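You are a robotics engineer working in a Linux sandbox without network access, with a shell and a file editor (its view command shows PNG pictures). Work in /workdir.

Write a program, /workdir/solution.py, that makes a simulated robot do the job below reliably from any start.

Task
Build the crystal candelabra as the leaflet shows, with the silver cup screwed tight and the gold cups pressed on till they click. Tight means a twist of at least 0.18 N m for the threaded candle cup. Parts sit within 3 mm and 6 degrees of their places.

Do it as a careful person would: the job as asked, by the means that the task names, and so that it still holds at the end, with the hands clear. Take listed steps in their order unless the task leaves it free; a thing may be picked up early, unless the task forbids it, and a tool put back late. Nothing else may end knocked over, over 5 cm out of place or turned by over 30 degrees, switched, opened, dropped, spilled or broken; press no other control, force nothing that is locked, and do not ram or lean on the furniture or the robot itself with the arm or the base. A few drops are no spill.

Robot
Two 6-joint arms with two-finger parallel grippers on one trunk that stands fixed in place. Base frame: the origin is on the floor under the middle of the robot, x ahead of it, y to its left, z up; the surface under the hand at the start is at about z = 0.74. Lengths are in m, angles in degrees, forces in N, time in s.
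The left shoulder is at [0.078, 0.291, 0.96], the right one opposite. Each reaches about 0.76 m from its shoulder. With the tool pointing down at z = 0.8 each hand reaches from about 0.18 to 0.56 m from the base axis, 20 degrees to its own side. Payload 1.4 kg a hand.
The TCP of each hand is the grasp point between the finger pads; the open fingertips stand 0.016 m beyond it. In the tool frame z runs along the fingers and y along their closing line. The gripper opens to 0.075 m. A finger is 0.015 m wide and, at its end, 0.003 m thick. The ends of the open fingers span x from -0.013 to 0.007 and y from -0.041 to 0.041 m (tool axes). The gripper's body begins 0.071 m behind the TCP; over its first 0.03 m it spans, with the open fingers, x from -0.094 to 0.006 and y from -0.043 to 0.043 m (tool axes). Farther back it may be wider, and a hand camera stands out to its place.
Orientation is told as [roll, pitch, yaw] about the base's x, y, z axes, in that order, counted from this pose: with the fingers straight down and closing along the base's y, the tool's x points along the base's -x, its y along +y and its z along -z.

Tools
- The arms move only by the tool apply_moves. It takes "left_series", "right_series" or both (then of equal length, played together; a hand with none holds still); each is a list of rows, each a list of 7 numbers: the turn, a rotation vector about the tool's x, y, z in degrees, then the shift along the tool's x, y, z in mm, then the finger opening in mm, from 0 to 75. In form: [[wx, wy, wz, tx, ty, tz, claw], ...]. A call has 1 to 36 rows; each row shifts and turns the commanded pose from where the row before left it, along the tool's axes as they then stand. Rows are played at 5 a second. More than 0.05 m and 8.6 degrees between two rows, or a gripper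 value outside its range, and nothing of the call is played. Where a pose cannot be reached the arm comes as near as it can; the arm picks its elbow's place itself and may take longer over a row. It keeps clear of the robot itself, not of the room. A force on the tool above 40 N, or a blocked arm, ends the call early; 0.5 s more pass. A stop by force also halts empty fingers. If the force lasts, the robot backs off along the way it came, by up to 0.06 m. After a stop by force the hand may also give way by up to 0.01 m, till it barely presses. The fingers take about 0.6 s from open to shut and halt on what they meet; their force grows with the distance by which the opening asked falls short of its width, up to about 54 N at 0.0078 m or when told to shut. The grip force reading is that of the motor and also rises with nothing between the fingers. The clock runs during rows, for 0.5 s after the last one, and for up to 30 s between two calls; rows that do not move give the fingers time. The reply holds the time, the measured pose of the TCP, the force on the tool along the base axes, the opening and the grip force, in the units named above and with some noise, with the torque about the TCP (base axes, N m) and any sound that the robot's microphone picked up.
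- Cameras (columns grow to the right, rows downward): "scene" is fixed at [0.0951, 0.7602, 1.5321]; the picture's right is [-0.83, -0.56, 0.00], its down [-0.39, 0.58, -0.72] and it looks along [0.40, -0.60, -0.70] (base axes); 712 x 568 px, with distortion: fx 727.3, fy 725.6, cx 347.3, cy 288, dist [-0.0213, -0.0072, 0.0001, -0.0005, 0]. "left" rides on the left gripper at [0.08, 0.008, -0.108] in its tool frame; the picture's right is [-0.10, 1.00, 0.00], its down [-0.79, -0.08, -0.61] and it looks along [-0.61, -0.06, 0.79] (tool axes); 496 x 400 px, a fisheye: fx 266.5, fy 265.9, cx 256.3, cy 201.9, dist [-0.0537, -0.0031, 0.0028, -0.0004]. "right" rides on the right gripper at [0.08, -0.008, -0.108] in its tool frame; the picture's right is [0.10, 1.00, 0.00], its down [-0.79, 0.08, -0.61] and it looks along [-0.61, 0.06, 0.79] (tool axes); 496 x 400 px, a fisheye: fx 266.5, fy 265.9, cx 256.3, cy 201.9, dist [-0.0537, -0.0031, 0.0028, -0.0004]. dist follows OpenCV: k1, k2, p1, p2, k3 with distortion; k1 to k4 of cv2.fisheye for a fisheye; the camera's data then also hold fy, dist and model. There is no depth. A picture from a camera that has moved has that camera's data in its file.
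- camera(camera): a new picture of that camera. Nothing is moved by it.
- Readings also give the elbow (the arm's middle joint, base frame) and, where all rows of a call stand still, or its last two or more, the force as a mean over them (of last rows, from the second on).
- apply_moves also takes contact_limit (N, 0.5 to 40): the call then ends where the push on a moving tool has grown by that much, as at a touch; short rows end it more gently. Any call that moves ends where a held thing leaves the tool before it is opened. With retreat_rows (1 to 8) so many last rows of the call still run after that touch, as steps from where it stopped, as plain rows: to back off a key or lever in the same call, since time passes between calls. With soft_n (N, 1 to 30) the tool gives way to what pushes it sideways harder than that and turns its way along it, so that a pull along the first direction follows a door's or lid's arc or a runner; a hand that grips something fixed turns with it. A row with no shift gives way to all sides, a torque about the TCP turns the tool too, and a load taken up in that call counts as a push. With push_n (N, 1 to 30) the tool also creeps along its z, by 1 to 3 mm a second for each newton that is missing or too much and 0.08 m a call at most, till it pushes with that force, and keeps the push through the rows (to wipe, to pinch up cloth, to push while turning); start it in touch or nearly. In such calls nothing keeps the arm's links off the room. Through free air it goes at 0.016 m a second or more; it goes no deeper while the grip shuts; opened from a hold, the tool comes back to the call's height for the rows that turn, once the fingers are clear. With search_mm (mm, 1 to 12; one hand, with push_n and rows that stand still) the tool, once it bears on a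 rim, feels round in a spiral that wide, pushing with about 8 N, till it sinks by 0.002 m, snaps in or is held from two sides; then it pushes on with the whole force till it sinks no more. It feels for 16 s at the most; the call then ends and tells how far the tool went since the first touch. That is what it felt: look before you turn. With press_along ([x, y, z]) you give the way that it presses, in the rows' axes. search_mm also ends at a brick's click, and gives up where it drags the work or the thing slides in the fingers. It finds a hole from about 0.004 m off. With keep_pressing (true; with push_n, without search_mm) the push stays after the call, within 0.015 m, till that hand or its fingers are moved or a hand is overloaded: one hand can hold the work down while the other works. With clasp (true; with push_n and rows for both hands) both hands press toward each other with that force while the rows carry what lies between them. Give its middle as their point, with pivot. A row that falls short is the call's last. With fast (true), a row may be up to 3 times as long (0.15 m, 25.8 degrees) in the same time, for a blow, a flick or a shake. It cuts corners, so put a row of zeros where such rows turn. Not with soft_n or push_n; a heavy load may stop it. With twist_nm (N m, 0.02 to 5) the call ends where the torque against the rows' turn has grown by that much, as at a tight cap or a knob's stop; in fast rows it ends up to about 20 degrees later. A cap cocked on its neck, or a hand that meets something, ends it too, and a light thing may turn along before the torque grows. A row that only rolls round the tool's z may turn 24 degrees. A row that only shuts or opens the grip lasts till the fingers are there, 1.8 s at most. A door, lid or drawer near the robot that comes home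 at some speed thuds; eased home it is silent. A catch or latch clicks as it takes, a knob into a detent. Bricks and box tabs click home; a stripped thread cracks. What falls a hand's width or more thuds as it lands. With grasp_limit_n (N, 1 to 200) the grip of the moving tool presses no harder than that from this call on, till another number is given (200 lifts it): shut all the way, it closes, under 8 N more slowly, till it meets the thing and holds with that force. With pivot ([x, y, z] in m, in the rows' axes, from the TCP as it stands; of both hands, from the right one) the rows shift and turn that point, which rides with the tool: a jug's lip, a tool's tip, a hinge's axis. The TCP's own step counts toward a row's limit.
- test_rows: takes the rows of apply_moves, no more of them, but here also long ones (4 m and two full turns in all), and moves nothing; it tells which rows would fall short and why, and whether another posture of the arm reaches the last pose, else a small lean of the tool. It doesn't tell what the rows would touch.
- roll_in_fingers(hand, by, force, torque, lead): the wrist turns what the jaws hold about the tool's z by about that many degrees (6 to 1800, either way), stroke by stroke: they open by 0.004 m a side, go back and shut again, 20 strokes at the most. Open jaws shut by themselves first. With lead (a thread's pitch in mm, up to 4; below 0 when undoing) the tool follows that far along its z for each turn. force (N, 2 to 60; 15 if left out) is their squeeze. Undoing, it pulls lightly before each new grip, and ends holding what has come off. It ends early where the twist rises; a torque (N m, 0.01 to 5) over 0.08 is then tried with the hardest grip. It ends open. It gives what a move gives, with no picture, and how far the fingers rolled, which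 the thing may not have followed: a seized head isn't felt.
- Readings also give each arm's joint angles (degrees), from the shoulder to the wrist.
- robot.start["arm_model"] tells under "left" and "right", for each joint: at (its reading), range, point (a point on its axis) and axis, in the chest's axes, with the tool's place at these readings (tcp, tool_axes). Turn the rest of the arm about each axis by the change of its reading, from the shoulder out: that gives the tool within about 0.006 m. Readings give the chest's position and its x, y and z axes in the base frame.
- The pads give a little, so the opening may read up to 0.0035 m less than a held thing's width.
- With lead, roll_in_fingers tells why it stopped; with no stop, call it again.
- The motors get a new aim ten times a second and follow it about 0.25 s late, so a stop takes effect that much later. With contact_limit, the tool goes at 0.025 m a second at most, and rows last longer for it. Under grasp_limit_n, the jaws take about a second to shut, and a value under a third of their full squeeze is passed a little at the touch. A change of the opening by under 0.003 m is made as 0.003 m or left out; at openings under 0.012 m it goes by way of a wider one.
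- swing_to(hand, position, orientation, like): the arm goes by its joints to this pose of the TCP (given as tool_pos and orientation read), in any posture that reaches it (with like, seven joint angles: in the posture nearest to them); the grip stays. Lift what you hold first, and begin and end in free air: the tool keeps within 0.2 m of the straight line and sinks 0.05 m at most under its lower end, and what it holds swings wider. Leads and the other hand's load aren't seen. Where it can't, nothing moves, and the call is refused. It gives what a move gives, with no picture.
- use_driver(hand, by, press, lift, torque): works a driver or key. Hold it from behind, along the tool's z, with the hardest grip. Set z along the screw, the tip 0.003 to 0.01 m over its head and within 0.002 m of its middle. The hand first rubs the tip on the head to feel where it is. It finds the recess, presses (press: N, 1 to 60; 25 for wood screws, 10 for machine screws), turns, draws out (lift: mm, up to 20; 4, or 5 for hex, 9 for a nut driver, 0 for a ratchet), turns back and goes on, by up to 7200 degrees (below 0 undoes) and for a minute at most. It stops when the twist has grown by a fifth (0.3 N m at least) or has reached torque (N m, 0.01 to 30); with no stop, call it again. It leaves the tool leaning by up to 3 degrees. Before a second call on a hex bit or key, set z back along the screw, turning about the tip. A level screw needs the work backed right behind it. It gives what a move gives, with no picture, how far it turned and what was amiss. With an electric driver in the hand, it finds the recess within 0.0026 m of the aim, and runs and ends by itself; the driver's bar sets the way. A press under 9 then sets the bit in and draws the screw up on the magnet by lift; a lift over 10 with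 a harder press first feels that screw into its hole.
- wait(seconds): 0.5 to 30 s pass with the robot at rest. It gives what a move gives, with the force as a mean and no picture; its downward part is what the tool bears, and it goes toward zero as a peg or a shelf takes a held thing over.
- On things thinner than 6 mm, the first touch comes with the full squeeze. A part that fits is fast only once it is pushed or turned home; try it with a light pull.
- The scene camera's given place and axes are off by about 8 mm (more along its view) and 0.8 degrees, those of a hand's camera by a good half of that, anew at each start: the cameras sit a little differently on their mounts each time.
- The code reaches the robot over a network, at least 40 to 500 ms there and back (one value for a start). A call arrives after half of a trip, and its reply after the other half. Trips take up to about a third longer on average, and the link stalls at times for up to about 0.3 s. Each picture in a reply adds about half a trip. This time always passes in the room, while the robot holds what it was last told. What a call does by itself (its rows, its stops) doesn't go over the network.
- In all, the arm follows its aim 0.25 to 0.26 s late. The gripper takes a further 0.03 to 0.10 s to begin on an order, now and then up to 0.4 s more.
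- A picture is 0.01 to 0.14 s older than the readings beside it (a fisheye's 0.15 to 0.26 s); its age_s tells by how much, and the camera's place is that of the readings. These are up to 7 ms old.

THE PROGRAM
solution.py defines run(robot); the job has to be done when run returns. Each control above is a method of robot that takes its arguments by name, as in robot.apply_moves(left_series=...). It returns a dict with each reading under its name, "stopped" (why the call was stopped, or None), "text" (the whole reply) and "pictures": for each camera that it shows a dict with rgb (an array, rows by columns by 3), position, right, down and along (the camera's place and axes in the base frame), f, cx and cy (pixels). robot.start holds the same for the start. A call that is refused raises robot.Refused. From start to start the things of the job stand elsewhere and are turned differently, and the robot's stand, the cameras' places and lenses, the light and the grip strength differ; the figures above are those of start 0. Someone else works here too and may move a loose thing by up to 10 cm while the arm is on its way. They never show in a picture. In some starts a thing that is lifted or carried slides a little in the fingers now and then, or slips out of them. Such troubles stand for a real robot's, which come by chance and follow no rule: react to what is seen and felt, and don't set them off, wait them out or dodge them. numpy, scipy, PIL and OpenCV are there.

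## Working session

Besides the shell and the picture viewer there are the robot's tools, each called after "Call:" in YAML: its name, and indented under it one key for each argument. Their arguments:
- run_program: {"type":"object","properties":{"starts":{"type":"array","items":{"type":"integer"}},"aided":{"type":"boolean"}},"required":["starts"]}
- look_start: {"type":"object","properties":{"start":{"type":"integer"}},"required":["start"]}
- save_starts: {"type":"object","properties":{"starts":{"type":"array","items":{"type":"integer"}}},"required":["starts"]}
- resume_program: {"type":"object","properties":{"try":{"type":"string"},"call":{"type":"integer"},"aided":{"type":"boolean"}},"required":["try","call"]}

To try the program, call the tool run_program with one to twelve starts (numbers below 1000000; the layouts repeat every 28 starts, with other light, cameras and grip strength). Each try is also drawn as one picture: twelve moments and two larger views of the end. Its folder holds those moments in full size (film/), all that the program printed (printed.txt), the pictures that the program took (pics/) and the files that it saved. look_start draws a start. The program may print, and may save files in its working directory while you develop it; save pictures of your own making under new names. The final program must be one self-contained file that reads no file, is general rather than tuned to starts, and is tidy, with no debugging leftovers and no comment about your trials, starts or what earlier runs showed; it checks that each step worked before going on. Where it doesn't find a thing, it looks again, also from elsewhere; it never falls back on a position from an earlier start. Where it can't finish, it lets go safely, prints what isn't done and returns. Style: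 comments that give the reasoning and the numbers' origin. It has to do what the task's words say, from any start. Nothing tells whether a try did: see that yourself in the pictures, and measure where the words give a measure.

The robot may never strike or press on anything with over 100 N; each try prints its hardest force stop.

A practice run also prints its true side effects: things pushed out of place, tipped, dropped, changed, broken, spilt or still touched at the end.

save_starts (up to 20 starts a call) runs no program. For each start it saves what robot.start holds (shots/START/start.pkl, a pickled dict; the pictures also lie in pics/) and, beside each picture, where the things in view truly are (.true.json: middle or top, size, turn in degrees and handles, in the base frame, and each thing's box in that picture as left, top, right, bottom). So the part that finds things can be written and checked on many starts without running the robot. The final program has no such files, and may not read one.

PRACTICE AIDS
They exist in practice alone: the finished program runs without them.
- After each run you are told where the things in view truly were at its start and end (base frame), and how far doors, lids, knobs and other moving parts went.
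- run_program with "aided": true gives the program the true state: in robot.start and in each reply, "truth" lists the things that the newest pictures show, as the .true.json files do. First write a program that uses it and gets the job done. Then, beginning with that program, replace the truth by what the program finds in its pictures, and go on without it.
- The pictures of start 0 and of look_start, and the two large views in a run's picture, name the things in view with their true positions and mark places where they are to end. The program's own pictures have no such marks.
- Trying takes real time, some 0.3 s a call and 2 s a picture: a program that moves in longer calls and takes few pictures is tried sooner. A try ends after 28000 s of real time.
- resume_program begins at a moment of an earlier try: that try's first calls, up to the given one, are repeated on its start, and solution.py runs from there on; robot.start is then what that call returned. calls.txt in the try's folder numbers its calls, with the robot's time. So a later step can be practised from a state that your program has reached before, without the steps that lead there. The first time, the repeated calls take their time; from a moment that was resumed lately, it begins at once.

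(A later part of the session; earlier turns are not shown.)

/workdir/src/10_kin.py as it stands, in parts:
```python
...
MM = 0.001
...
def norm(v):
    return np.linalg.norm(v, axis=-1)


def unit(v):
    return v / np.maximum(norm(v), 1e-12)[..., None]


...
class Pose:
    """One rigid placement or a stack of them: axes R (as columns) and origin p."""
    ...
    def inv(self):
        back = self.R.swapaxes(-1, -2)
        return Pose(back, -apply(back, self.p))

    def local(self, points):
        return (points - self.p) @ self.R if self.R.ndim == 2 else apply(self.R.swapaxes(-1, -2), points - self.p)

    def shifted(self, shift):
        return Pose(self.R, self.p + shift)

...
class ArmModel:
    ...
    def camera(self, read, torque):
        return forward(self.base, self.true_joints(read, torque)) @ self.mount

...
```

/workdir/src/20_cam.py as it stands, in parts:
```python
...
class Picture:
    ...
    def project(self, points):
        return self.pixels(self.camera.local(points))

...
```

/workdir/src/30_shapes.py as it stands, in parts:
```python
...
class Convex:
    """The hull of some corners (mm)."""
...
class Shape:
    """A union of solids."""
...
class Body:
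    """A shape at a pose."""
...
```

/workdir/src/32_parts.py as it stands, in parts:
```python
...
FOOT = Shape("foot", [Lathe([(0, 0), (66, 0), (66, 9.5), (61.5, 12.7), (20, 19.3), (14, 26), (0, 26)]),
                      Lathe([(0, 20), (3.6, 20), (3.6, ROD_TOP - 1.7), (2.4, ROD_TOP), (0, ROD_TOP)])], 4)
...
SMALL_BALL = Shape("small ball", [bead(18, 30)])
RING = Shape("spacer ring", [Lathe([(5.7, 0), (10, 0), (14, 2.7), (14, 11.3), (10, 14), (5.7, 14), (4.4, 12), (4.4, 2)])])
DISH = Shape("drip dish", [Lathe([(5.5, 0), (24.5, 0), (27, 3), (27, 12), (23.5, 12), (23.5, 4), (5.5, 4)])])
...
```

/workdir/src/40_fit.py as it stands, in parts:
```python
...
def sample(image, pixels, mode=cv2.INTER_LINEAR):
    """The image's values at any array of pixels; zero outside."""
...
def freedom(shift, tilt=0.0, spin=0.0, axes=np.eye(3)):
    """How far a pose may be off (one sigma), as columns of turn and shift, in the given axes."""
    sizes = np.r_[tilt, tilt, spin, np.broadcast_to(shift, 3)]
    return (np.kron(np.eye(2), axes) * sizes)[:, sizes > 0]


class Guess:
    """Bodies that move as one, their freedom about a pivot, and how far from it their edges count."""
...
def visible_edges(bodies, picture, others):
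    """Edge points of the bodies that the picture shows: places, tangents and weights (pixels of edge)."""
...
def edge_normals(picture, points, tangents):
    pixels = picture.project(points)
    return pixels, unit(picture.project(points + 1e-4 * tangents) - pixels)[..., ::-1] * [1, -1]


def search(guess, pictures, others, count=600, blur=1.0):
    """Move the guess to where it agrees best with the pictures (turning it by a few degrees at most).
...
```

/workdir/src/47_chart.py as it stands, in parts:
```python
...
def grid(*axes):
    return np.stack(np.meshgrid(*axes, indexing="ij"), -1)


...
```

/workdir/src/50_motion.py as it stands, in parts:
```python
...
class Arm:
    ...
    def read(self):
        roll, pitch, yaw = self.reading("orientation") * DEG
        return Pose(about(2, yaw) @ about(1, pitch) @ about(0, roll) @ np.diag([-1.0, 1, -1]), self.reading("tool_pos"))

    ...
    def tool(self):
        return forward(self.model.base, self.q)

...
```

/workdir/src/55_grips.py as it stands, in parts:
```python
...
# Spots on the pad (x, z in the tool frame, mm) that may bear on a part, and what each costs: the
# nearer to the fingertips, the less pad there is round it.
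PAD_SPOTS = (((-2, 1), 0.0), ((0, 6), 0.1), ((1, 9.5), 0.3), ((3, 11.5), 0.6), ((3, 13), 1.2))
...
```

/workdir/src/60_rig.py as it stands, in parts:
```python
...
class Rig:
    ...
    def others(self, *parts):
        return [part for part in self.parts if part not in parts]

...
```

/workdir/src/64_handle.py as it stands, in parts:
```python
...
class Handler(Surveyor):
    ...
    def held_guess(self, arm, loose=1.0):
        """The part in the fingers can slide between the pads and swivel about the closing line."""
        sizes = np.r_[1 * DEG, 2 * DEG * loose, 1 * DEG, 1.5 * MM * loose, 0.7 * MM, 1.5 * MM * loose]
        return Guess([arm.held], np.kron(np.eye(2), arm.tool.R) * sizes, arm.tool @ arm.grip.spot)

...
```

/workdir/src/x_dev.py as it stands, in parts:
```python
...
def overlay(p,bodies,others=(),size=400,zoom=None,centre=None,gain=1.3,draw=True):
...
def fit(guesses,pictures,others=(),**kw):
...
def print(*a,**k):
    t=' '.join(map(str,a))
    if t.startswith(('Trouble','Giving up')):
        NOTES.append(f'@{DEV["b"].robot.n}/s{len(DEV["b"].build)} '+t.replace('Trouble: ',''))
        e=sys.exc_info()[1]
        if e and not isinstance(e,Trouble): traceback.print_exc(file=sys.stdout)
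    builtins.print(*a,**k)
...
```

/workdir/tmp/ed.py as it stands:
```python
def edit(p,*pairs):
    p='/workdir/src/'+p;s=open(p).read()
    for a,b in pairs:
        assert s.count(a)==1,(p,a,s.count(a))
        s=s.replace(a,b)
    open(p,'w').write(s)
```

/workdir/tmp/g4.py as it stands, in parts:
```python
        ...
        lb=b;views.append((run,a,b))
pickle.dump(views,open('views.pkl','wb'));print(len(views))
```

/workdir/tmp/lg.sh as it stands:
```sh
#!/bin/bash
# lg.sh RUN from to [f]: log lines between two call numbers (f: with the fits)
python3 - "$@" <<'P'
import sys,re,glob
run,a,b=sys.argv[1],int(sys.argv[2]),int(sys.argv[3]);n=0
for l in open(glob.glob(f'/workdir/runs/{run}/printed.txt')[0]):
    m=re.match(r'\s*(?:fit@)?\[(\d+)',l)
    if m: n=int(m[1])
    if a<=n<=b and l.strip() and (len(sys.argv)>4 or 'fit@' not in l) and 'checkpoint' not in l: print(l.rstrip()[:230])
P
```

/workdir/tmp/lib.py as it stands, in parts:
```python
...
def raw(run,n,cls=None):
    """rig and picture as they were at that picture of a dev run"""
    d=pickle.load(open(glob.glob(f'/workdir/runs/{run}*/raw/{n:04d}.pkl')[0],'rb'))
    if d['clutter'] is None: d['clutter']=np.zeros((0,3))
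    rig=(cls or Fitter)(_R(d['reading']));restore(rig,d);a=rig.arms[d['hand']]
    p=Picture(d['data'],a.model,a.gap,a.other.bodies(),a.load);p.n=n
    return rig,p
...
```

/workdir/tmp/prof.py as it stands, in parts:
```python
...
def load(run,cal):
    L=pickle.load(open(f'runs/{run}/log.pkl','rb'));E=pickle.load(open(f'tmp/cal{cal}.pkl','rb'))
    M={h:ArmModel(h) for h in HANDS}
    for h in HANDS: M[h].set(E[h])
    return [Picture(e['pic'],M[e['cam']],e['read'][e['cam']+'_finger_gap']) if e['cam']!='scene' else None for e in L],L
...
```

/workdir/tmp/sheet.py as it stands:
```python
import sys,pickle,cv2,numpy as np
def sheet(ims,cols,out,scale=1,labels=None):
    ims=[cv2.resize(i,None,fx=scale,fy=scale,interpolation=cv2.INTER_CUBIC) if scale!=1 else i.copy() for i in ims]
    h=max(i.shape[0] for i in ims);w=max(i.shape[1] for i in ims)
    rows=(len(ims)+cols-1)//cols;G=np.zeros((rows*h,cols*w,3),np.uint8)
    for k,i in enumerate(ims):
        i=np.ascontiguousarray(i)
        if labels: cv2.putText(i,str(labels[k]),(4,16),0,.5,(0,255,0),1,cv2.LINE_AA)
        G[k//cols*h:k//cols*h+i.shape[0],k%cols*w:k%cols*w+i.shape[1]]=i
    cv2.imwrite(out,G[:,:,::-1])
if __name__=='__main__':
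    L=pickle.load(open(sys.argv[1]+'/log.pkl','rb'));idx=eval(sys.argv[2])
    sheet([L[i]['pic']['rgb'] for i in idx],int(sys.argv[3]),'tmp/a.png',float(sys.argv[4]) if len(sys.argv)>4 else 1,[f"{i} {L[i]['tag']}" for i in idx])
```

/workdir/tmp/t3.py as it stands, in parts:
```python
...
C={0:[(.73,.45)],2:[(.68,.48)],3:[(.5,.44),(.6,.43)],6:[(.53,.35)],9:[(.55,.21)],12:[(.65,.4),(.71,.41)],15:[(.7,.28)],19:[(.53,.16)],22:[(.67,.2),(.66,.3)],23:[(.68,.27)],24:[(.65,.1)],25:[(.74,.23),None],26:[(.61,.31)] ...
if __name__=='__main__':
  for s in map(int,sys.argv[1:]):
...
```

View /workdir/tmp/a.png

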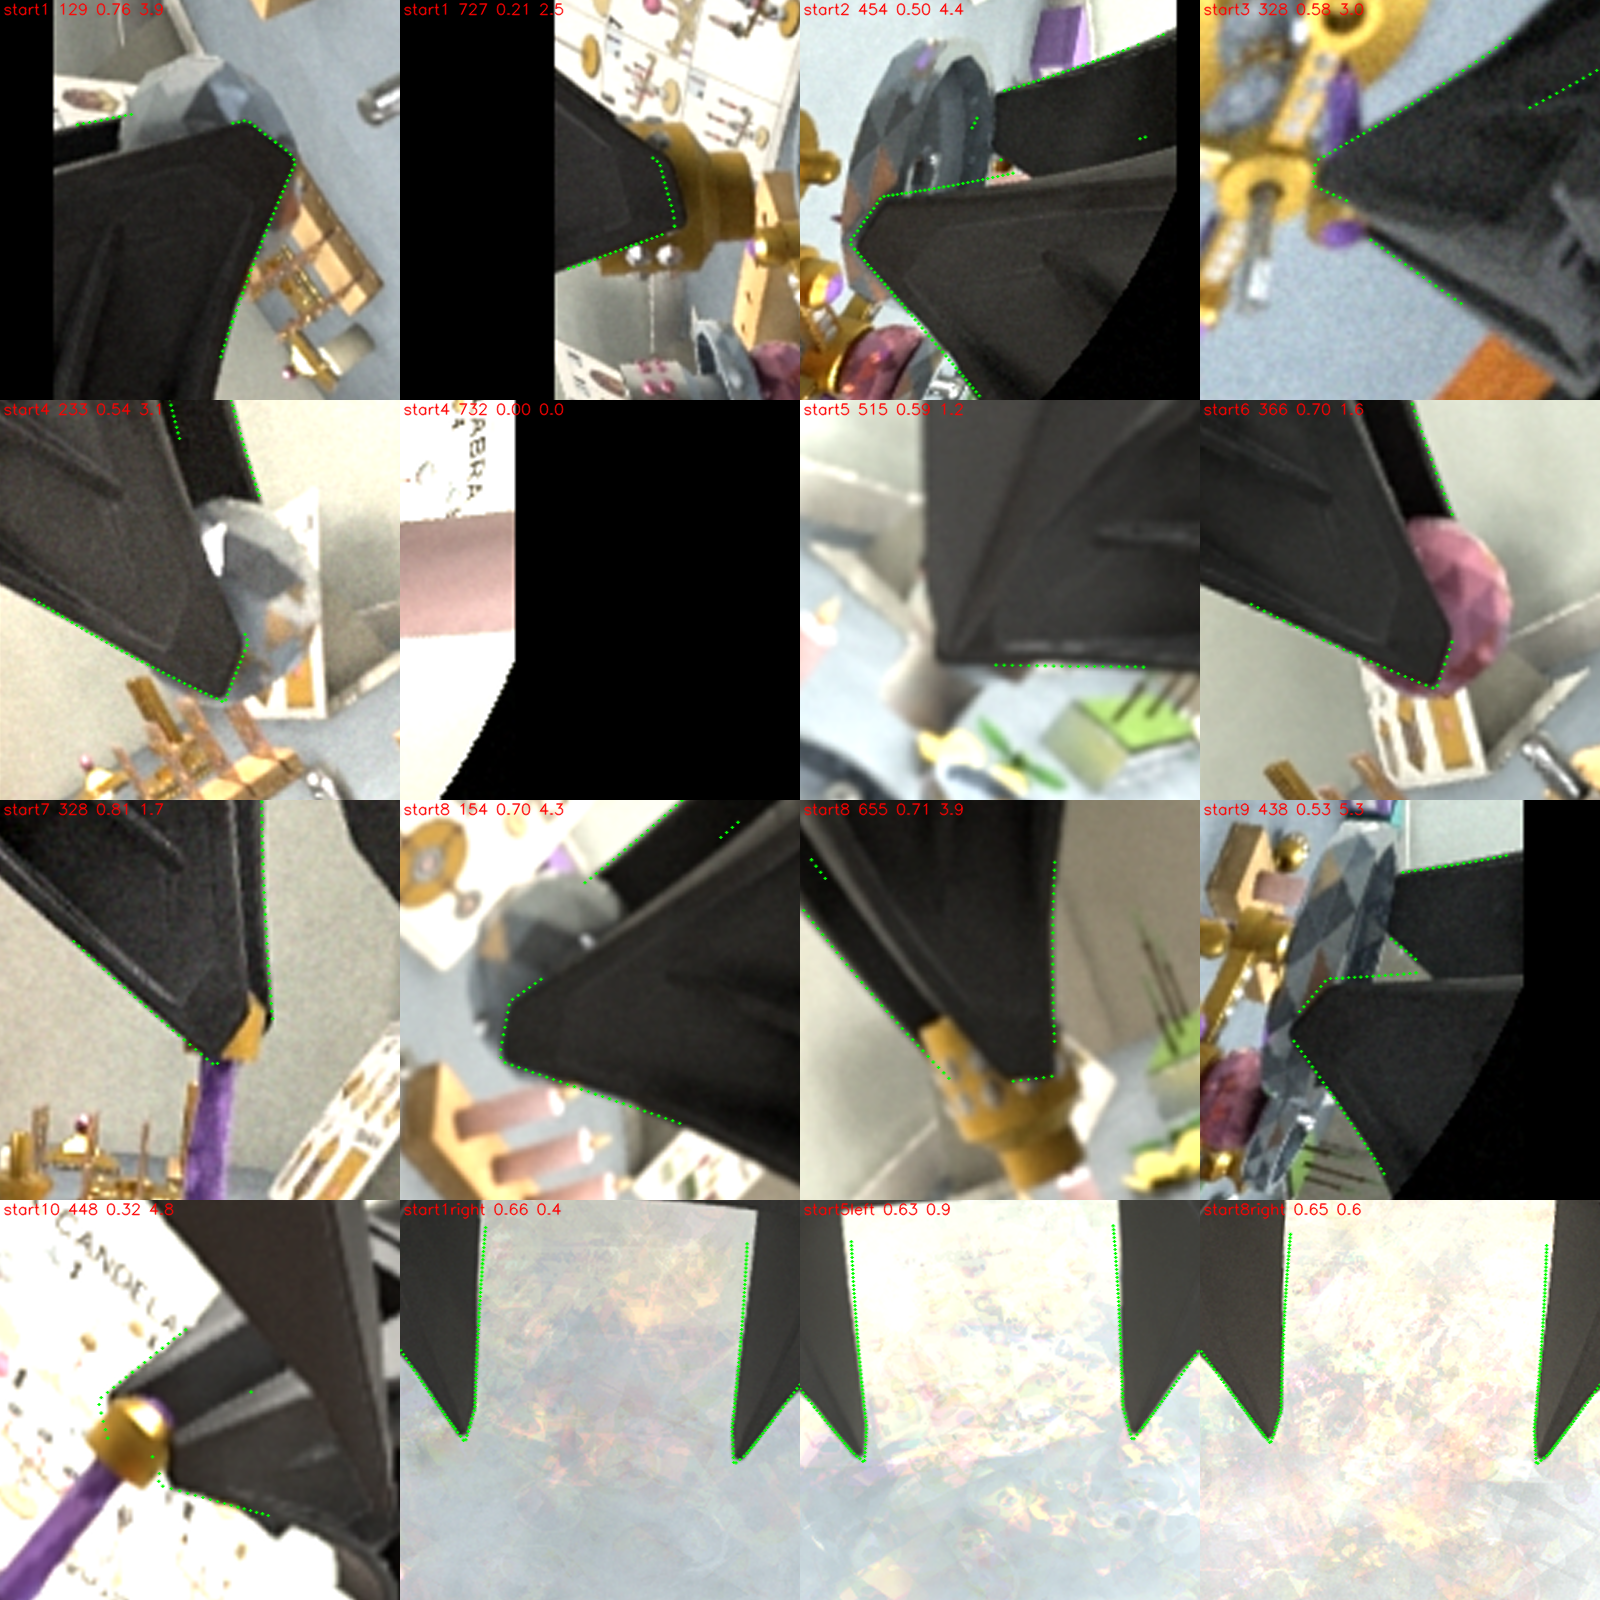

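```bash
cd /workdir/tmp; export OMP_NUM_THREADS=1 OPENBLAS_NUM_THREADS=1; sed -i 's|runs/{run}\*/raw/{n:04d}.pkl.)\[0\]|runs/{run}/raw/{n:04d}.pkl'"'"')[0]|' lib.py; grep -n "glob.glob" lib.py; cat > g6.py <<'P'
from lib import *
views=pickle.load(open('views.pkl','rb'))
C=np.array([(-5.4,0,15.2),(6.6,0,14.8),(2.9,3.7,15),(-42.9,0,-23.5),(6.3,0,-23.5),(6.3,8.7,-23.5),(-28.9,13.5,-23.5)])
TIPS=[Shape("fingertip",[Convex(C*[1,s,1])]) for s in (1,-1)]
def tips(arm): return [Body(sh,arm.tool.shifted(s*arm.tool.R[:,1]*arm.gap/2)) for sh,s in zip(TIPS,(1,-1))]
def by_edges(p,arm):
    T=tips(arm);keep=p.others;p.others=keep[2:]
    pv=arm.tool@np.array([0,0,.015])
    g=Guess(T,freedom(np.array([2.5,2.5,0])*MM,axes=np.linalg.svd([arm.tool.p-p.camera.p])[2][::-1].T),pv,np.hypot(arm.gap/2,36*MM))
    search(g,[p],[arm.held],400,1.0);fit([g],[p],[arm.held],play=0.1,reach=3);p.others=keep
    return g.centre-g.pivot,g.score,g.seen
def by_dark(p,arm):
    T=tips(arm);keep=p.others;p.others=keep[2:]
    eye=p.camera.p;pts,tan,w=visible_edges(T,p,[arm.held]);p.others=keep
    k=arm.tool.local(pts)[:,2]>-21*MM;pts,tan,w=pts[k],tan[k],w[k]
    if len(pts)<5: return np.zeros(3),0,0
    px,nr=edge_normals(p,pts,tan)
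    mask=np.zeros(p.rgb.shape[:2],'u1')
    for b in T: cv2.fillConvexPoly(mask,cv2.convexHull((p.project(b.pose@b.shape.hull)*4).astype('i4')),1,shift=2)
    sgn=sample(mask.astype('f4'),px-2.5*nr)-sample(mask.astype('f4'),px+2.5*nr)
    grey=np.log(np.clip(cv2.GaussianBlur(p.rgb.max(2).astype('f4'),(0,0),.7),25,140))
    ax=np.linalg.svd([arm.tool.p-eye])[2][1:]
    sh=grid(*[np.arange(-9,9.1,.3)]*2).reshape(-1,2)*MM@ax
    Q=p.project(pts+sh[:,None])
    ok=sample(p.free,Q,cv2.INTER_NEAREST)
    m=((sample(grey,Q+1.5*nr)-sample(grey,Q-1.5*nr)).clip(-.7,.7)*ok)@(sgn*w)
    tot=m-2*(norm(sh)/(2.5*MM))**2;b=np.argmax(tot);n=np.abs(sgn)@w
    return sh[b],m[b]/max(n,1),n
if __name__=='__main__':
  R=[]
  for run,a,b in views:
    rig,p=raw(run,b);arm=rig.arms[p.hand].other
    if not arm.held: continue
    e=by_edges(p,arm);d=by_dark(p,arm);R.append((run,b,arm.held.shape.name,e,d))
    if norm(e[0]-d[0])>1.5*MM or norm(d[0])>4.5*MM: print(run,b,arm.held,'edges',e[0]/MM,round(e[1],2),int(e[2]),'dark',d[0]/MM,round(d[1],2),int(d[2]))
  print(np.percentile([norm(r[4][0])/MM for r in R],[50,90,100]),np.percentile([norm(r[4][0]-r[3][0])/MM for r in R],[50,90,100]),np.percentile([r[4][1] for r in R],[5,10,50,90]),np.percentile([r[4][2] for r in R],[5,10,50,90]))
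P
time python3 g6.py
```

```text
4:for _f in sorted(glob.glob('/workdir/src/[0-9]*.py')): exec(compile(open(_f).read(),_f,'exec'))
21:    d=pickle.load(open(glob.glob(f'/workdir/runs/{run}/raw/{n:04d}.pkl')[0],'rb'))
26:def raws(run): return sorted(int(f[-8:-4]) for f in glob.glob(f'/workdir/runs/{run}*/raw/*.pkl'))
038_start1 301 drop edges [0.88 0.74 1.  ] 0.52 174 dark [-0.2   0.42  2.07] 0.66 131
038_start1 681 gold cup edges [-0.35 -0.14  1.08] 0.61 156 dark [-2.37 -1.47  1.99] 0.57 131
038_start1 760 candle edges [ 1.03  0.7  -0.52] 0.47 194 dark [-2.57 -1.43  3.41] 0.5 156
038_start2 286 drop edges [ 1.12 -0.49 -2.88] 0.39 147 dark [ 2.77 -2.15 -2.75] 0.22 76
038_start2 377 drop edges [ 2.16  0.48 -2.81] 0.24 243 dark [-2.93 -5.78  2.64] 0.35 171
038_start2 694 candle edges [ 2.51  0.56 -2.13] 0.46 221 dark [ 1.81  0.51 -0.73] 0.55 190
038_start2 720 candle edges [-0.12 -0.21 -0.47] 0.19 23 dark [ 1.19  0.61 -1.05] 0.29 23
039_start5 702 candle edges [ 0.48  0.03 -1.72] 0.51 246 dark [ 1.86  0.68 -2.25] 0.52 217
039_start6 222 drop edges [-1.69 -0.21  1.69] 0.36 199 dark [-0.12 -0.18  1.81] 0.53 175
039_start6 339 drop edges [ 1.83  1.77 -0.67] 0.35 166 dark [-1.6  -1.16  0.78] 0.27 131
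039_start6 664 candle edges [ 4.09  0.93 -2.18] 0.46 185 dark [ 3.54  0.92 -0.65] 0.62 150
039_start8 389 drop edges [-2.38  0.15  0.84] 0.49 163 dark [-0.86  0.08  1.23] 0.57 153
039_start8 715 candle edges [ 4.04  3.38 -2.15] 0.46 230 dark [0.81 0.86 0.38] 0.66 126
039_start8 752 candle edges [ 2.43  0.69 -1.41] 0.47 173 dark [1.13 0.39 0.08] 0.42 122
039_start9 358 drop edges [ 0.65  1.56 -0.77] 0.41 174 dark [-1.17 -1.97  1.89] 0.29 111
039_start9 550 gold cup edges [ 2.02  0.56 -1.94] 0.75 36 dark [ 0.06 -0.04 -0.29] 0.65 24
039_start10 448 drop edges [ 0.41  0.62 -2.97] 0.39 157 dark [ 0.08 -0.01 -1.2 ] 0.5 94
039_start10 472 drop edges [ 0.94  1.34 -0.93] 0.38 135 dark [-0.79 -1.33  0.48] 0.33 92
039_start10 524 drip dish edges [ 0.36  0.43 -1.25] 0.31 209 dark [ 1.52  0.97 -2.1 ] 0.57 196
039_start10 550 drip dish edges [3.01 0.81 0.01] 0.43 195 dark [ 2.77  0.87 -4.56] 0.44 168
[1.34 2.97 7.  ] [0.57 1.56 9.73] [0.33 0.44 0.62 0.68] [ 36.15  79.35 135.88 196.16]
real	0m15.826s
user	0m14.085s
sys	0m1.018s
```

```bash
cd /workdir/tmp; export OMP_NUM_THREADS=1 OPENBLAS_NUM_THREADS=1; cat > g7.py <<'P'
from g6 import *
ims=[]
for run,b in (('039_start7',156),('039_start7',210),('039_start10',179),('039_start10',240),('038_start1',129),('038_start2',377)):
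    b=min((v[2] for v in views if v[0]==run),key=lambda x:abs(x-b))
    rig,p=raw(run,b);arm=rig.arms[p.hand].other
    e=by_edges(p,arm);d=by_dark(p,arm);print(run,b,arm.held,'edges',e[0]/MM,round(e[1],2),int(e[2]),'dark',d[0]/MM,round(d[1],2),int(d[2]),'inhand',(arm.in_hand.p-arm.grip.tool.inv().p)/MM)
    p.camera=p.camera.shifted(-d[0]);p.others=p.others[2:]
    ims.append(overlay(p,tips(arm)+[arm.held],[],size=400,zoom=.035*p.focal[0]/norm(arm.tool.p-p.camera.p),centre=arm.held.middle,gain=1.6))
    rig,p=raw(run,b-1);ims.append(overlay(p,[arm.held],[],size=400,gain=1.4))
sheet(ims,4,'a.png')
P
rm a.png; python3 g7.py; ./lg.sh 039_start10 165 182 f | cut -c1-200
```

```text
039_start7 156 spacer ring edges [ 2.21 -0.39 -0.71] 0.59 141 dark [ 1.75 -0.3  -0.43] 0.7 118 inhand [ 0.83  1.44 -3.66]
039_start7 156 spacer ring edges [ 2.21 -0.39 -0.71] 0.59 141 dark [ 1.75 -0.3  -0.43] 0.7 118 inhand [ 0.83  1.44 -3.66]
039_start10 179 spacer ring edges [ 2.68  1.1  -2.82] 0.34 141 dark [ 3.03  1.05 -2.43] 0.62 122 inhand [ 2.04  0.61 -1.63]
039_start10 179 spacer ring edges [ 2.68  1.1  -2.82] 0.34 141 dark [ 3.03  1.05 -2.43] 0.62 122 inhand [ 2.04  0.61 -1.63]
038_start1 129 large ball edges [ 1.14 -0.46 -0.99] 0.5 166 dark [ 1.01 -0.43 -1.02] 0.69 119 inhand [ 0.38  1.2  -2.18]
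038_start2 377 drop edges [ 2.16  0.48 -2.81] 0.24 243 dark [-2.93 -5.78  2.64] 0.35 171 inhand [0.65 1.64 0.7 ]
   fit@[165, 166] foot s=0.53 n=1467 d=[-0.23 -0.32 -0.44] r=[0. 0. 0.]
   fit@[165, 166] large ball s=0.37 n=372 d=[-0.02  0.21 -0.81] r=[-0.13  0.23  0.  ]; foot s=0.47 n=83 d=[-0.01 -0.12 -0.05] r=[0. 0. 0.]
[166] locate large ball 0.37 [-0.08  0.29 -0.76] 0.3
##### 2 spacer ring
[166] TAKE spacer ring at [ 0.48 -0.4 ] right cost 0.7 pitch 30 z8 spot [ 3.  11.5] lean 30 lift 0.0
   fit@[168] candle block s=0.60 n=987 d=[-1.45  1.76  0.  ] r=[0.   0.   0.52]
   fit@[168] spacer ring s=0.51 n=174 d=[-1.    0.45  0.  ] r=[0. 0. 0.]
   fit@[170] candle block s=0.60 n=1004 d=[-0.06 -1.28  0.  ] r=[ 0.    0.   -0.24]
   fit@[170] spacer ring s=0.46 n=204 d=[-0.93 -1.    0.  ] r=[0. 0. 0.]
[173] closed True 27.1 lag [-0.17  0.37 -1.76]
   fit@[175] spacer ring s=0.59 n=183 d=[-0.54 -0.08  0.3 ] r=[-0.14  0.12  0.02]
[177] line_up right [0. 0. 0.]
   fit@[178, 179] foot s=0.60 n=1225 d=[-0.47 -0.38 -0.7 ] r=[0. 0. 0.]
   fit@[178, 179] spacer ring s=0.39 n=280 d=[-0.34 -0.23  0.04] r=[-0.54  0.67 -0.01]
   fit@[178, 179] spacer ring s=0.39 n=279 d=[-0.05 -0.21  0.25] r=[-0.23  0.27  0.02]; foot s=0.52 n=190 d=[ 0.13  0.24 -0.22] r=[0. 0. 0.]
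   fit@[181, 182] spacer ring s=0.34 n=270 d=[-0.52  0.02 -0.08] r=[-0.07 -0.11 -0.04]; foot s=0.39 n=192 d=[ 0.48 -0.6   0.05] r=[0. 0. 0.]
```

View /workdir/tmp/a.png

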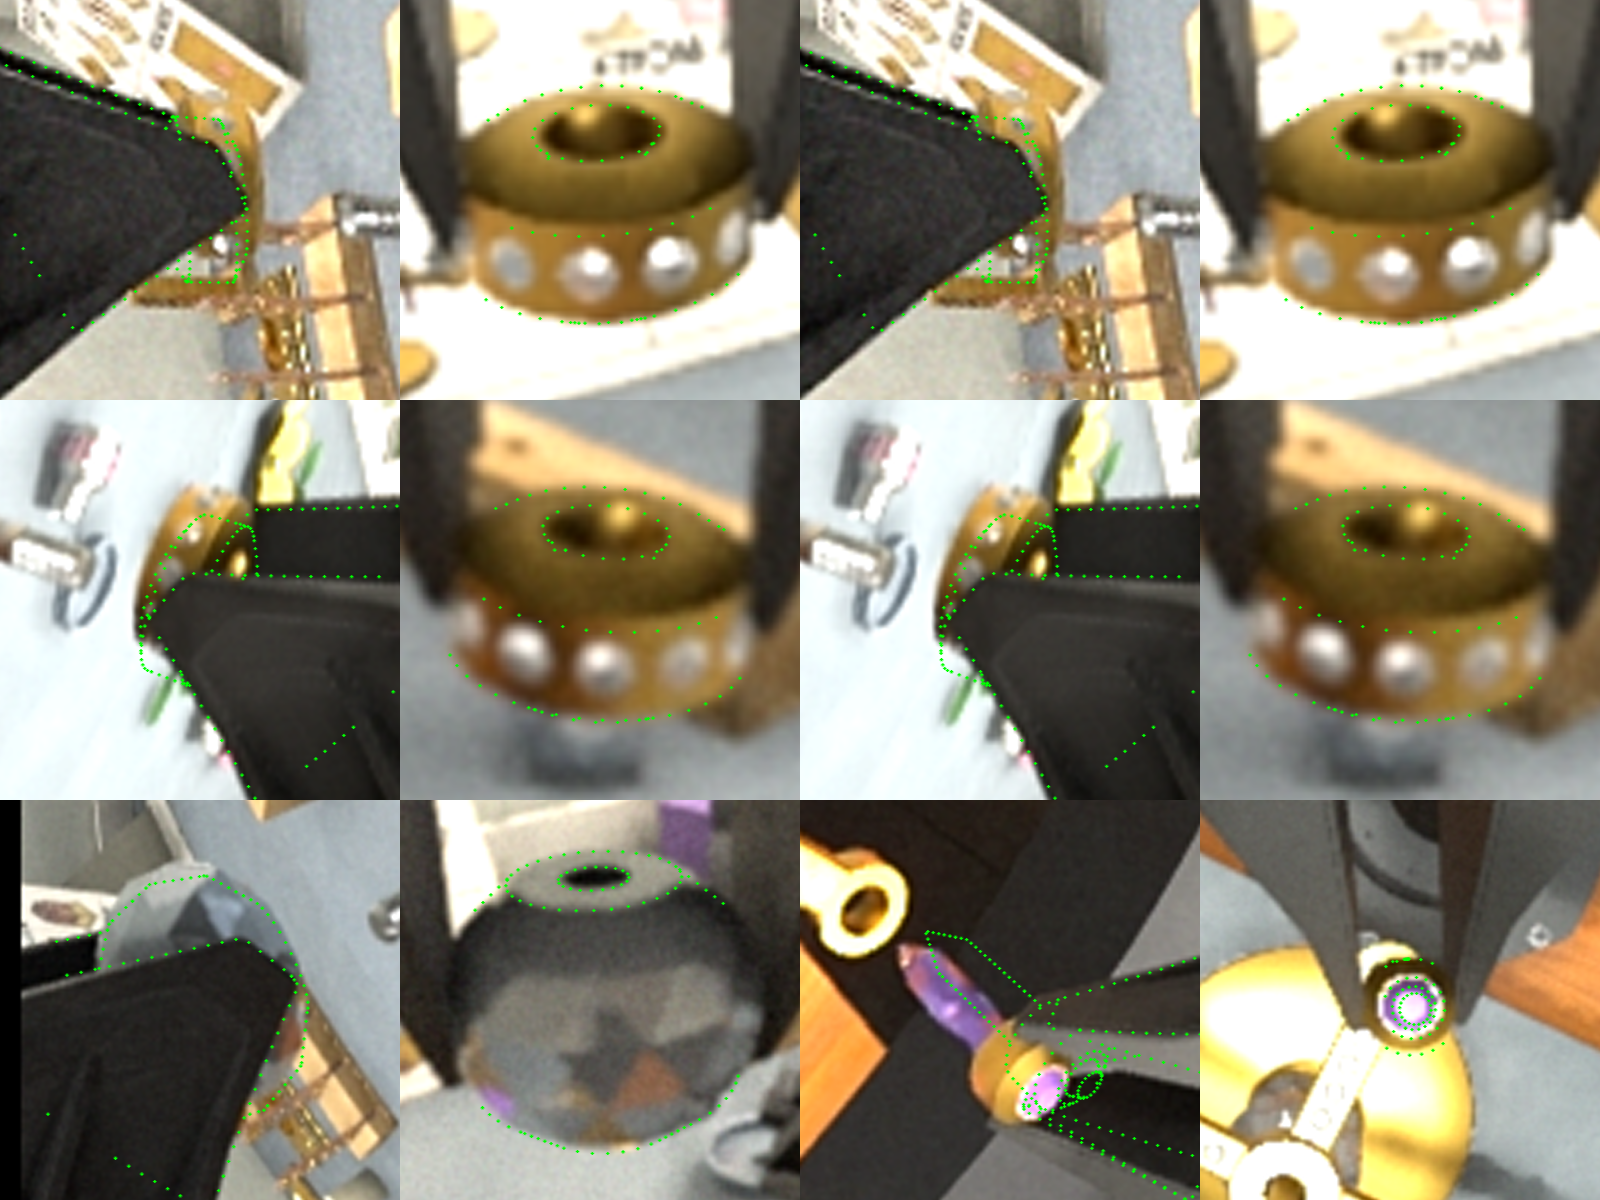

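```bash
cd /workdir/tmp; export OMP_NUM_THREADS=1 OPENBLAS_NUM_THREADS=1; cat shapefit.py | head -60; cat > g8.py <<'P'
from lib import *
import re
ims=[];V=[]
for run in ['038_start%d'%k for k in (1,2,3,4)]+['039_start%d'%k for k in range(5,11)]:
    L=open(f'/workdir/runs/{run}/printed.txt').read()
    m=re.search(r'\[(\d+)\] locate spacer ring',L);n=int(m[1])
    for k in (n-1,n):
        rig,p=raw(run,k);ring=[x for x in rig.parts if x.shape is RING][0];foot=[x for x in rig.parts if x.shape is FOOT][0]
        ring.pose=Pose(np.eye(3),foot.pose@np.array([0,0,.06]))
        g=Guess([ring],freedom(2*MM));search(g,[p],rig.others(ring));fit([g],[p],rig.others(ring))
        V.append((run,k,norm(ring.middle-p.camera.p)))
        if norm(ring.middle-p.camera.p)<.22: ims.append(overlay(p,[ring],rig.others(ring),size=400))
print(V);sheet(ims[:12],4,'a.png')
P
rm a.png; python3 g8.py
```

```text
from prof import *
def shapefit(make,par,sets,fixed=(),rounds=3,step=.6,within=None):
    """sets: list of (pose,[pictures]); coordinate search on par"""
    par=dict(par);bodies=[Body(make(**par),pose) for pose,_ in sets]
    def merit(shape):
        t=0
        for b,(_,P) in zip(bodies,sets):
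            for p in P:
                pts,tan,w=visible_edges([Body(shape,b.pose)],p,[])
                if within is not None: k=norm(b.pose.local(pts)-np.array(within[0])*MM)<within[1]*MM;pts,tan,w=pts[k],tan[k],w[k]
                px,n=edge_normals(p,pts,tan);o,s=p.edges.peaks(px,n,2);t+=w@((s*np.exp(-.5*(o/.7)**2)).max(1)-.2)
        return t
    for r in range(rounds):
        for b,(_,P) in zip(bodies,sets):
            b.shape=make(**par);g=Guess([b],freedom(1*MM,1*DEG,1*DEG),*(() if within is None else (b.pose@(np.array(within[0])*MM),within[1]*MM)));nu=fit([g],P,[],play=2,reach=3)
            for p,n in zip(P,nu): p.camera=Pose(turn(-n[:3])@p.camera.R,p.camera.p-n[3:])
        for k in par:
            if k in fixed: continue
            c=par[k]+np.array([-2,-1,0,1,2])*step/(r+1);m=[merit(make(**{**par,k:v})) for v in c];par[k]=round(float(c[np.argmax(m)]),2)
        print(par,round(g.score,2))
    for b in bodies: b.shape=make(**par)
    return bodies
def get(run,ns,k,pose=None,sh=None,tilt=0):
    P=[raw(run,n)[1] for n in ns];b=raw(run,ns[0])[0].parts[k]
    if pose is not None: b.pose=pose
    if sh: b.shape=sh
    for s in (2,.7):
        g=Guess([b],freedom(s*MM,(tilt+.01)*DEG,2*s*DEG));search(g,P,[],scatter(g,1200),1.5 if s>1 else 1)
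    fit([g],P,[]);return b.pose,P
def show(bodies,sets,size=400,**k): return [overlay(p,[b],size=size,gain=1.15,**k) for b,(_,P) in zip(bodies,sets) for p in P]
[('038_start1', 166, np.float64(0.19645828993588452)), ('038_start1', 167, np.float64(0.22208547695016345)), ('038_start2', 169, np.float64(0.18577287923346963)), ('038_start2', 170, np.float64(0.21432055604111172)), ('038_start3', 176, np.float64(0.20625566612232593)), ('038_start3', 177, np.float64(0.21509124049627903)), ('038_start4', 207, np.float64(0.1801277410323376)), ('038_start4', 208, np.float64(0.21455515473178552)), ('039_start5', 213, np.float64(0.19047443176630682)), ('039_start5', 214, np.float64(0.21526374059568215)), ('039_start6', 149, np.float64(0.1873831905508826)), ('039_start6', 150, np.float64(0.23771891833574058)), ('039_start7', 222, np.float64(0.16006667808141373)), ('039_start7', 223, np.float64(0.23613153746186832)), ('039_start8', 196, np.float64(0.1784262442007773)), ('039_start8', 197, np.float64(0.2439418012070008)), ('039_start9', 148, np.float64(0.18458570840168317)), ('039_start9', 149, np.float64(0.24019319527301966)), ('039_start10', 308, np.float64(0.1425153225745508)), ('039_start10', 309, np.float64(0.2128493762647136))]
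```

View /workdir/tmp/a.png

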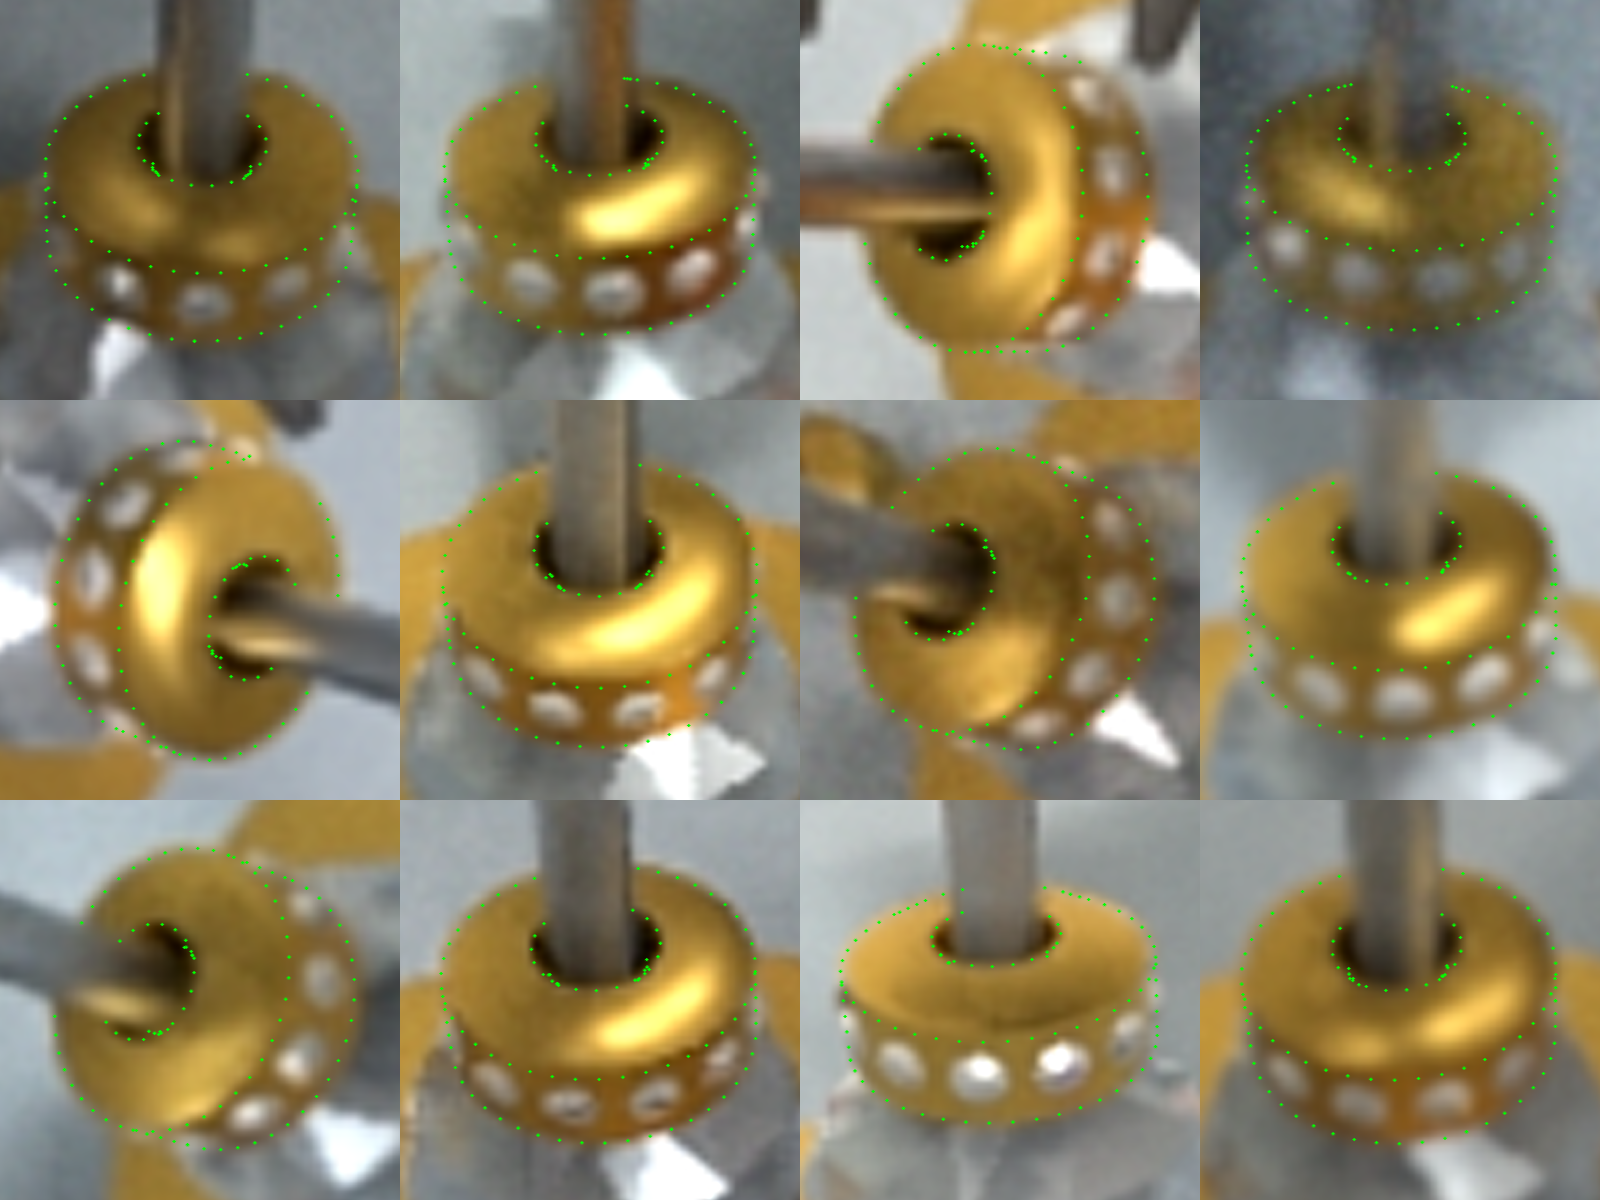

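```bash
cd /workdir/tmp; export OMP_NUM_THREADS=1 OPENBLAS_NUM_THREADS=1; python3 - <<'P'
from ed import edit
edit('32_parts.py',("(10, 0), (14, 2.7), (14, 11.3), (10, 14)","(10.5, 0), (14, 2.2), (14, 11.8), (10.5, 14)"))
P
cat > g9.py <<'P'
from g6 import *
def trial(rig,arm,P,shift):
    part,others=arm.held,rig.others(arm.held)
    part.pose=arm.tool@arm.in_hand
    sight=unit(part.middle-P[0].camera.p)
    part.pose=part.pose.shifted(sight*shift*MM)
    search(rig.held_guess(arm),P,others,400);g=rig.held_guess(arm);fit([g],P,others,play=2)
    keep=part.pose
    g2=Guess([part],freedom(.01*MM));fit([g2],P[1:],others,play=2)
    return dict(s=g.score,n=g.seen,pose=keep,s2=g2.score,n2=g2.seen,d=(keep.p-(arm.tool@arm.in_hand).p)@sight/MM)
if __name__=='__main__':
  out=[]
  for run,a,b in views:
    rig,p=raw(run,b);_,p0=raw(run,a);arm=rig.arms[p.hand].other
    if not arm.held: continue
    T=[trial(rig,arm,[p0,p],s) for s in (0,-3.5,3.5,-7,7)]
    e=by_edges(p,arm)
    out.append((run,a,b,arm.held.shape.name,[{**t,'pose':(t['pose'].R,t['pose'].p)} for t in T],e))
  pickle.dump(out,open('g9.pkl','wb'))
P
time python3 g9.py; cat > g10.py <<'P'
import pickle,numpy as np
for run,a,b,name,T,e in pickle.load(open('g9.pkl','rb')):
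    ev=[(t['s']-.15)*t['n'] for t in T];k=int(np.argmax(ev))
    if np.linalg.norm(T[k]['pose'][1]-T[0]['pose'][1])>1.2e-3 or T[k]['s2']<.25:
        print(run[4:],b,name[:9],k,' | '.join(f"{t['d']:.1f} {t['s']:.2f} {t['n']:.0f} {v:.0f} w{t['s2']:.2f}" for t,v in zip(T,ev)))
P
python3 g10.py
```

```text
start1 760 candle 2 1.4 0.41 577 151 w0.28 | 1.5 0.41 578 152 w0.28 | -0.2 0.58 580 249 w0.70 | -3.3 0.31 578 91 w0.06 | -0.3 0.58 575 246 w0.69
start2 286 drop 2 -0.2 0.45 388 116 w0.43 | -0.6 0.49 384 129 w0.50 | -0.8 0.50 387 133 w0.50 | -4.9 0.36 379 81 w0.32 | 1.9 0.43 398 113 w0.41
start2 377 drop 3 0.7 0.54 326 128 w0.55 | 0.3 0.54 323 126 w0.54 | 0.6 0.54 325 127 w0.55 | -0.6 0.54 328 129 w0.55 | 1.2 0.54 319 126 w0.54
start2 694 candle 4 -0.1 0.40 605 149 w0.39 | 0.6 0.37 599 129 w0.24 | 0.5 0.49 626 213 w0.62 | 0.7 0.36 597 128 w0.18 | 0.8 0.53 628 236 w0.62
start3 699 candle 4 -0.6 0.33 651 120 w0.20 | -1.1 0.32 652 112 w0.18 | 1.9 0.30 649 100 w0.15 | -2.9 0.24 613 56 w0.08 | 11.4 0.55 632 255 w0.70
start3 776 candle 2 1.0 0.44 613 176 w0.26 | 0.9 0.44 615 177 w0.26 | -0.5 0.48 619 207 w0.42 | 1.7 0.41 588 153 w0.17 | -0.2 0.47 613 198 w0.42
start4 196 spacer ri 2 -0.7 0.45 329 99 w0.23 | -0.3 0.44 335 97 w0.23 | -0.8 0.45 333 100 w0.22 | -1.8 0.43 326 92 w0.21 | 2.7 0.34 340 65 w0.16
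start4 708 candle 2 0.8 0.35 649 132 w0.18 | -5.5 0.24 647 61 w0.13 | 9.6 0.53 641 241 w0.67 | -5.6 0.25 608 60 w0.10 | 9.4 0.51 640 231 w0.66
start5 676 candle 4 5.0 0.35 581 118 w0.19 | 4.7 0.36 582 121 w0.20 | 9.7 0.55 556 222 w0.58 | -7.9 0.24 595 56 w0.07 | 9.7 0.54 562 222 w0.58
start5 702 candle 4 6.5 0.34 624 118 w0.19 | 2.5 0.31 617 99 w0.11 | 7.0 0.35 626 125 w0.23 | -0.9 0.26 586 65 w0.03 | 12.2 0.55 622 250 w0.64
start7 156 spacer ri 4 -0.5 0.58 261 112 w0.16 | -0.9 0.57 255 106 w0.16 | 3.3 0.58 261 111 w0.17 | -1.9 0.56 252 104 w0.18 | 6.3 0.57 268 112 w0.35
start7 754 candle 4 3.3 0.34 498 95 w0.16 | 2.0 0.30 510 78 w0.10 | 5.9 0.35 483 97 w0.80 | -0.4 0.29 517 70 w0.05 | 9.0 0.52 473 175 w0.83
start8 213 large bal 2 0.2 0.40 366 92 w0.23 | -0.5 0.38 364 84 w0.25 | 0.5 0.41 365 93 w0.22 | -1.8 0.37 365 82 w0.26 | 0.8 0.40 366 90 w0.22
start8 611 gold cup 1 1.3 0.46 434 133 w0.23 | 1.1 0.45 442 134 w0.24 | 1.6 0.45 432 128 w0.22 | 0.2 0.43 441 125 w0.25 | 1.5 0.45 433 130 w0.23
start8 689 candle 2 7.8 0.36 646 137 w0.23 | 0.2 0.36 668 143 w0.18 | 7.2 0.59 666 290 w0.74 | 0.0 0.32 645 111 w0.09 | 7.4 0.58 667 288 w0.74
start8 715 candle 4 -2.4 0.28 644 87 w0.12 | -7.5 0.25 624 61 w0.12 | 4.9 0.46 680 210 w0.63 | -4.3 0.26 610 64 w0.10 | 4.9 0.50 675 236 w0.66
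start8 752 candle 4 3.5 0.32 567 97 w0.17 | 2.8 0.33 571 103 w0.16 | 8.8 0.51 542 193 w0.63 | -3.3 0.21 548 34 w0.01 | 8.8 0.51 542 195 w0.63
start9 699 candle 2 3.1 0.35 588 120 w0.23 | 5.0 0.33 547 100 w0.17 | 10.9 0.46 581 179 w0.44 | 0.9 0.30 553 83 w0.13 | 10.9 0.46 581 179 w0.44
start10 179 spacer ri 2 0.0 0.41 285 74 w0.05 | -1.5 0.40 276 69 w0.04 | 8.5 0.47 305 98 w0.44 | -7.5 0.25 251 24 w0.11 | 9.0 0.46 298 93 w0.44
start10 448 drop 2 -0.9 0.32 357 60 w0.27 | -0.9 0.32 355 60 w0.27 | 8.2 0.49 361 121 w0.50 | -4.0 0.28 351 45 w0.21 | 8.4 0.49 354 120 w0.50
real	1m11.339s
user	1m10.489s
sys	0m0.374s
```

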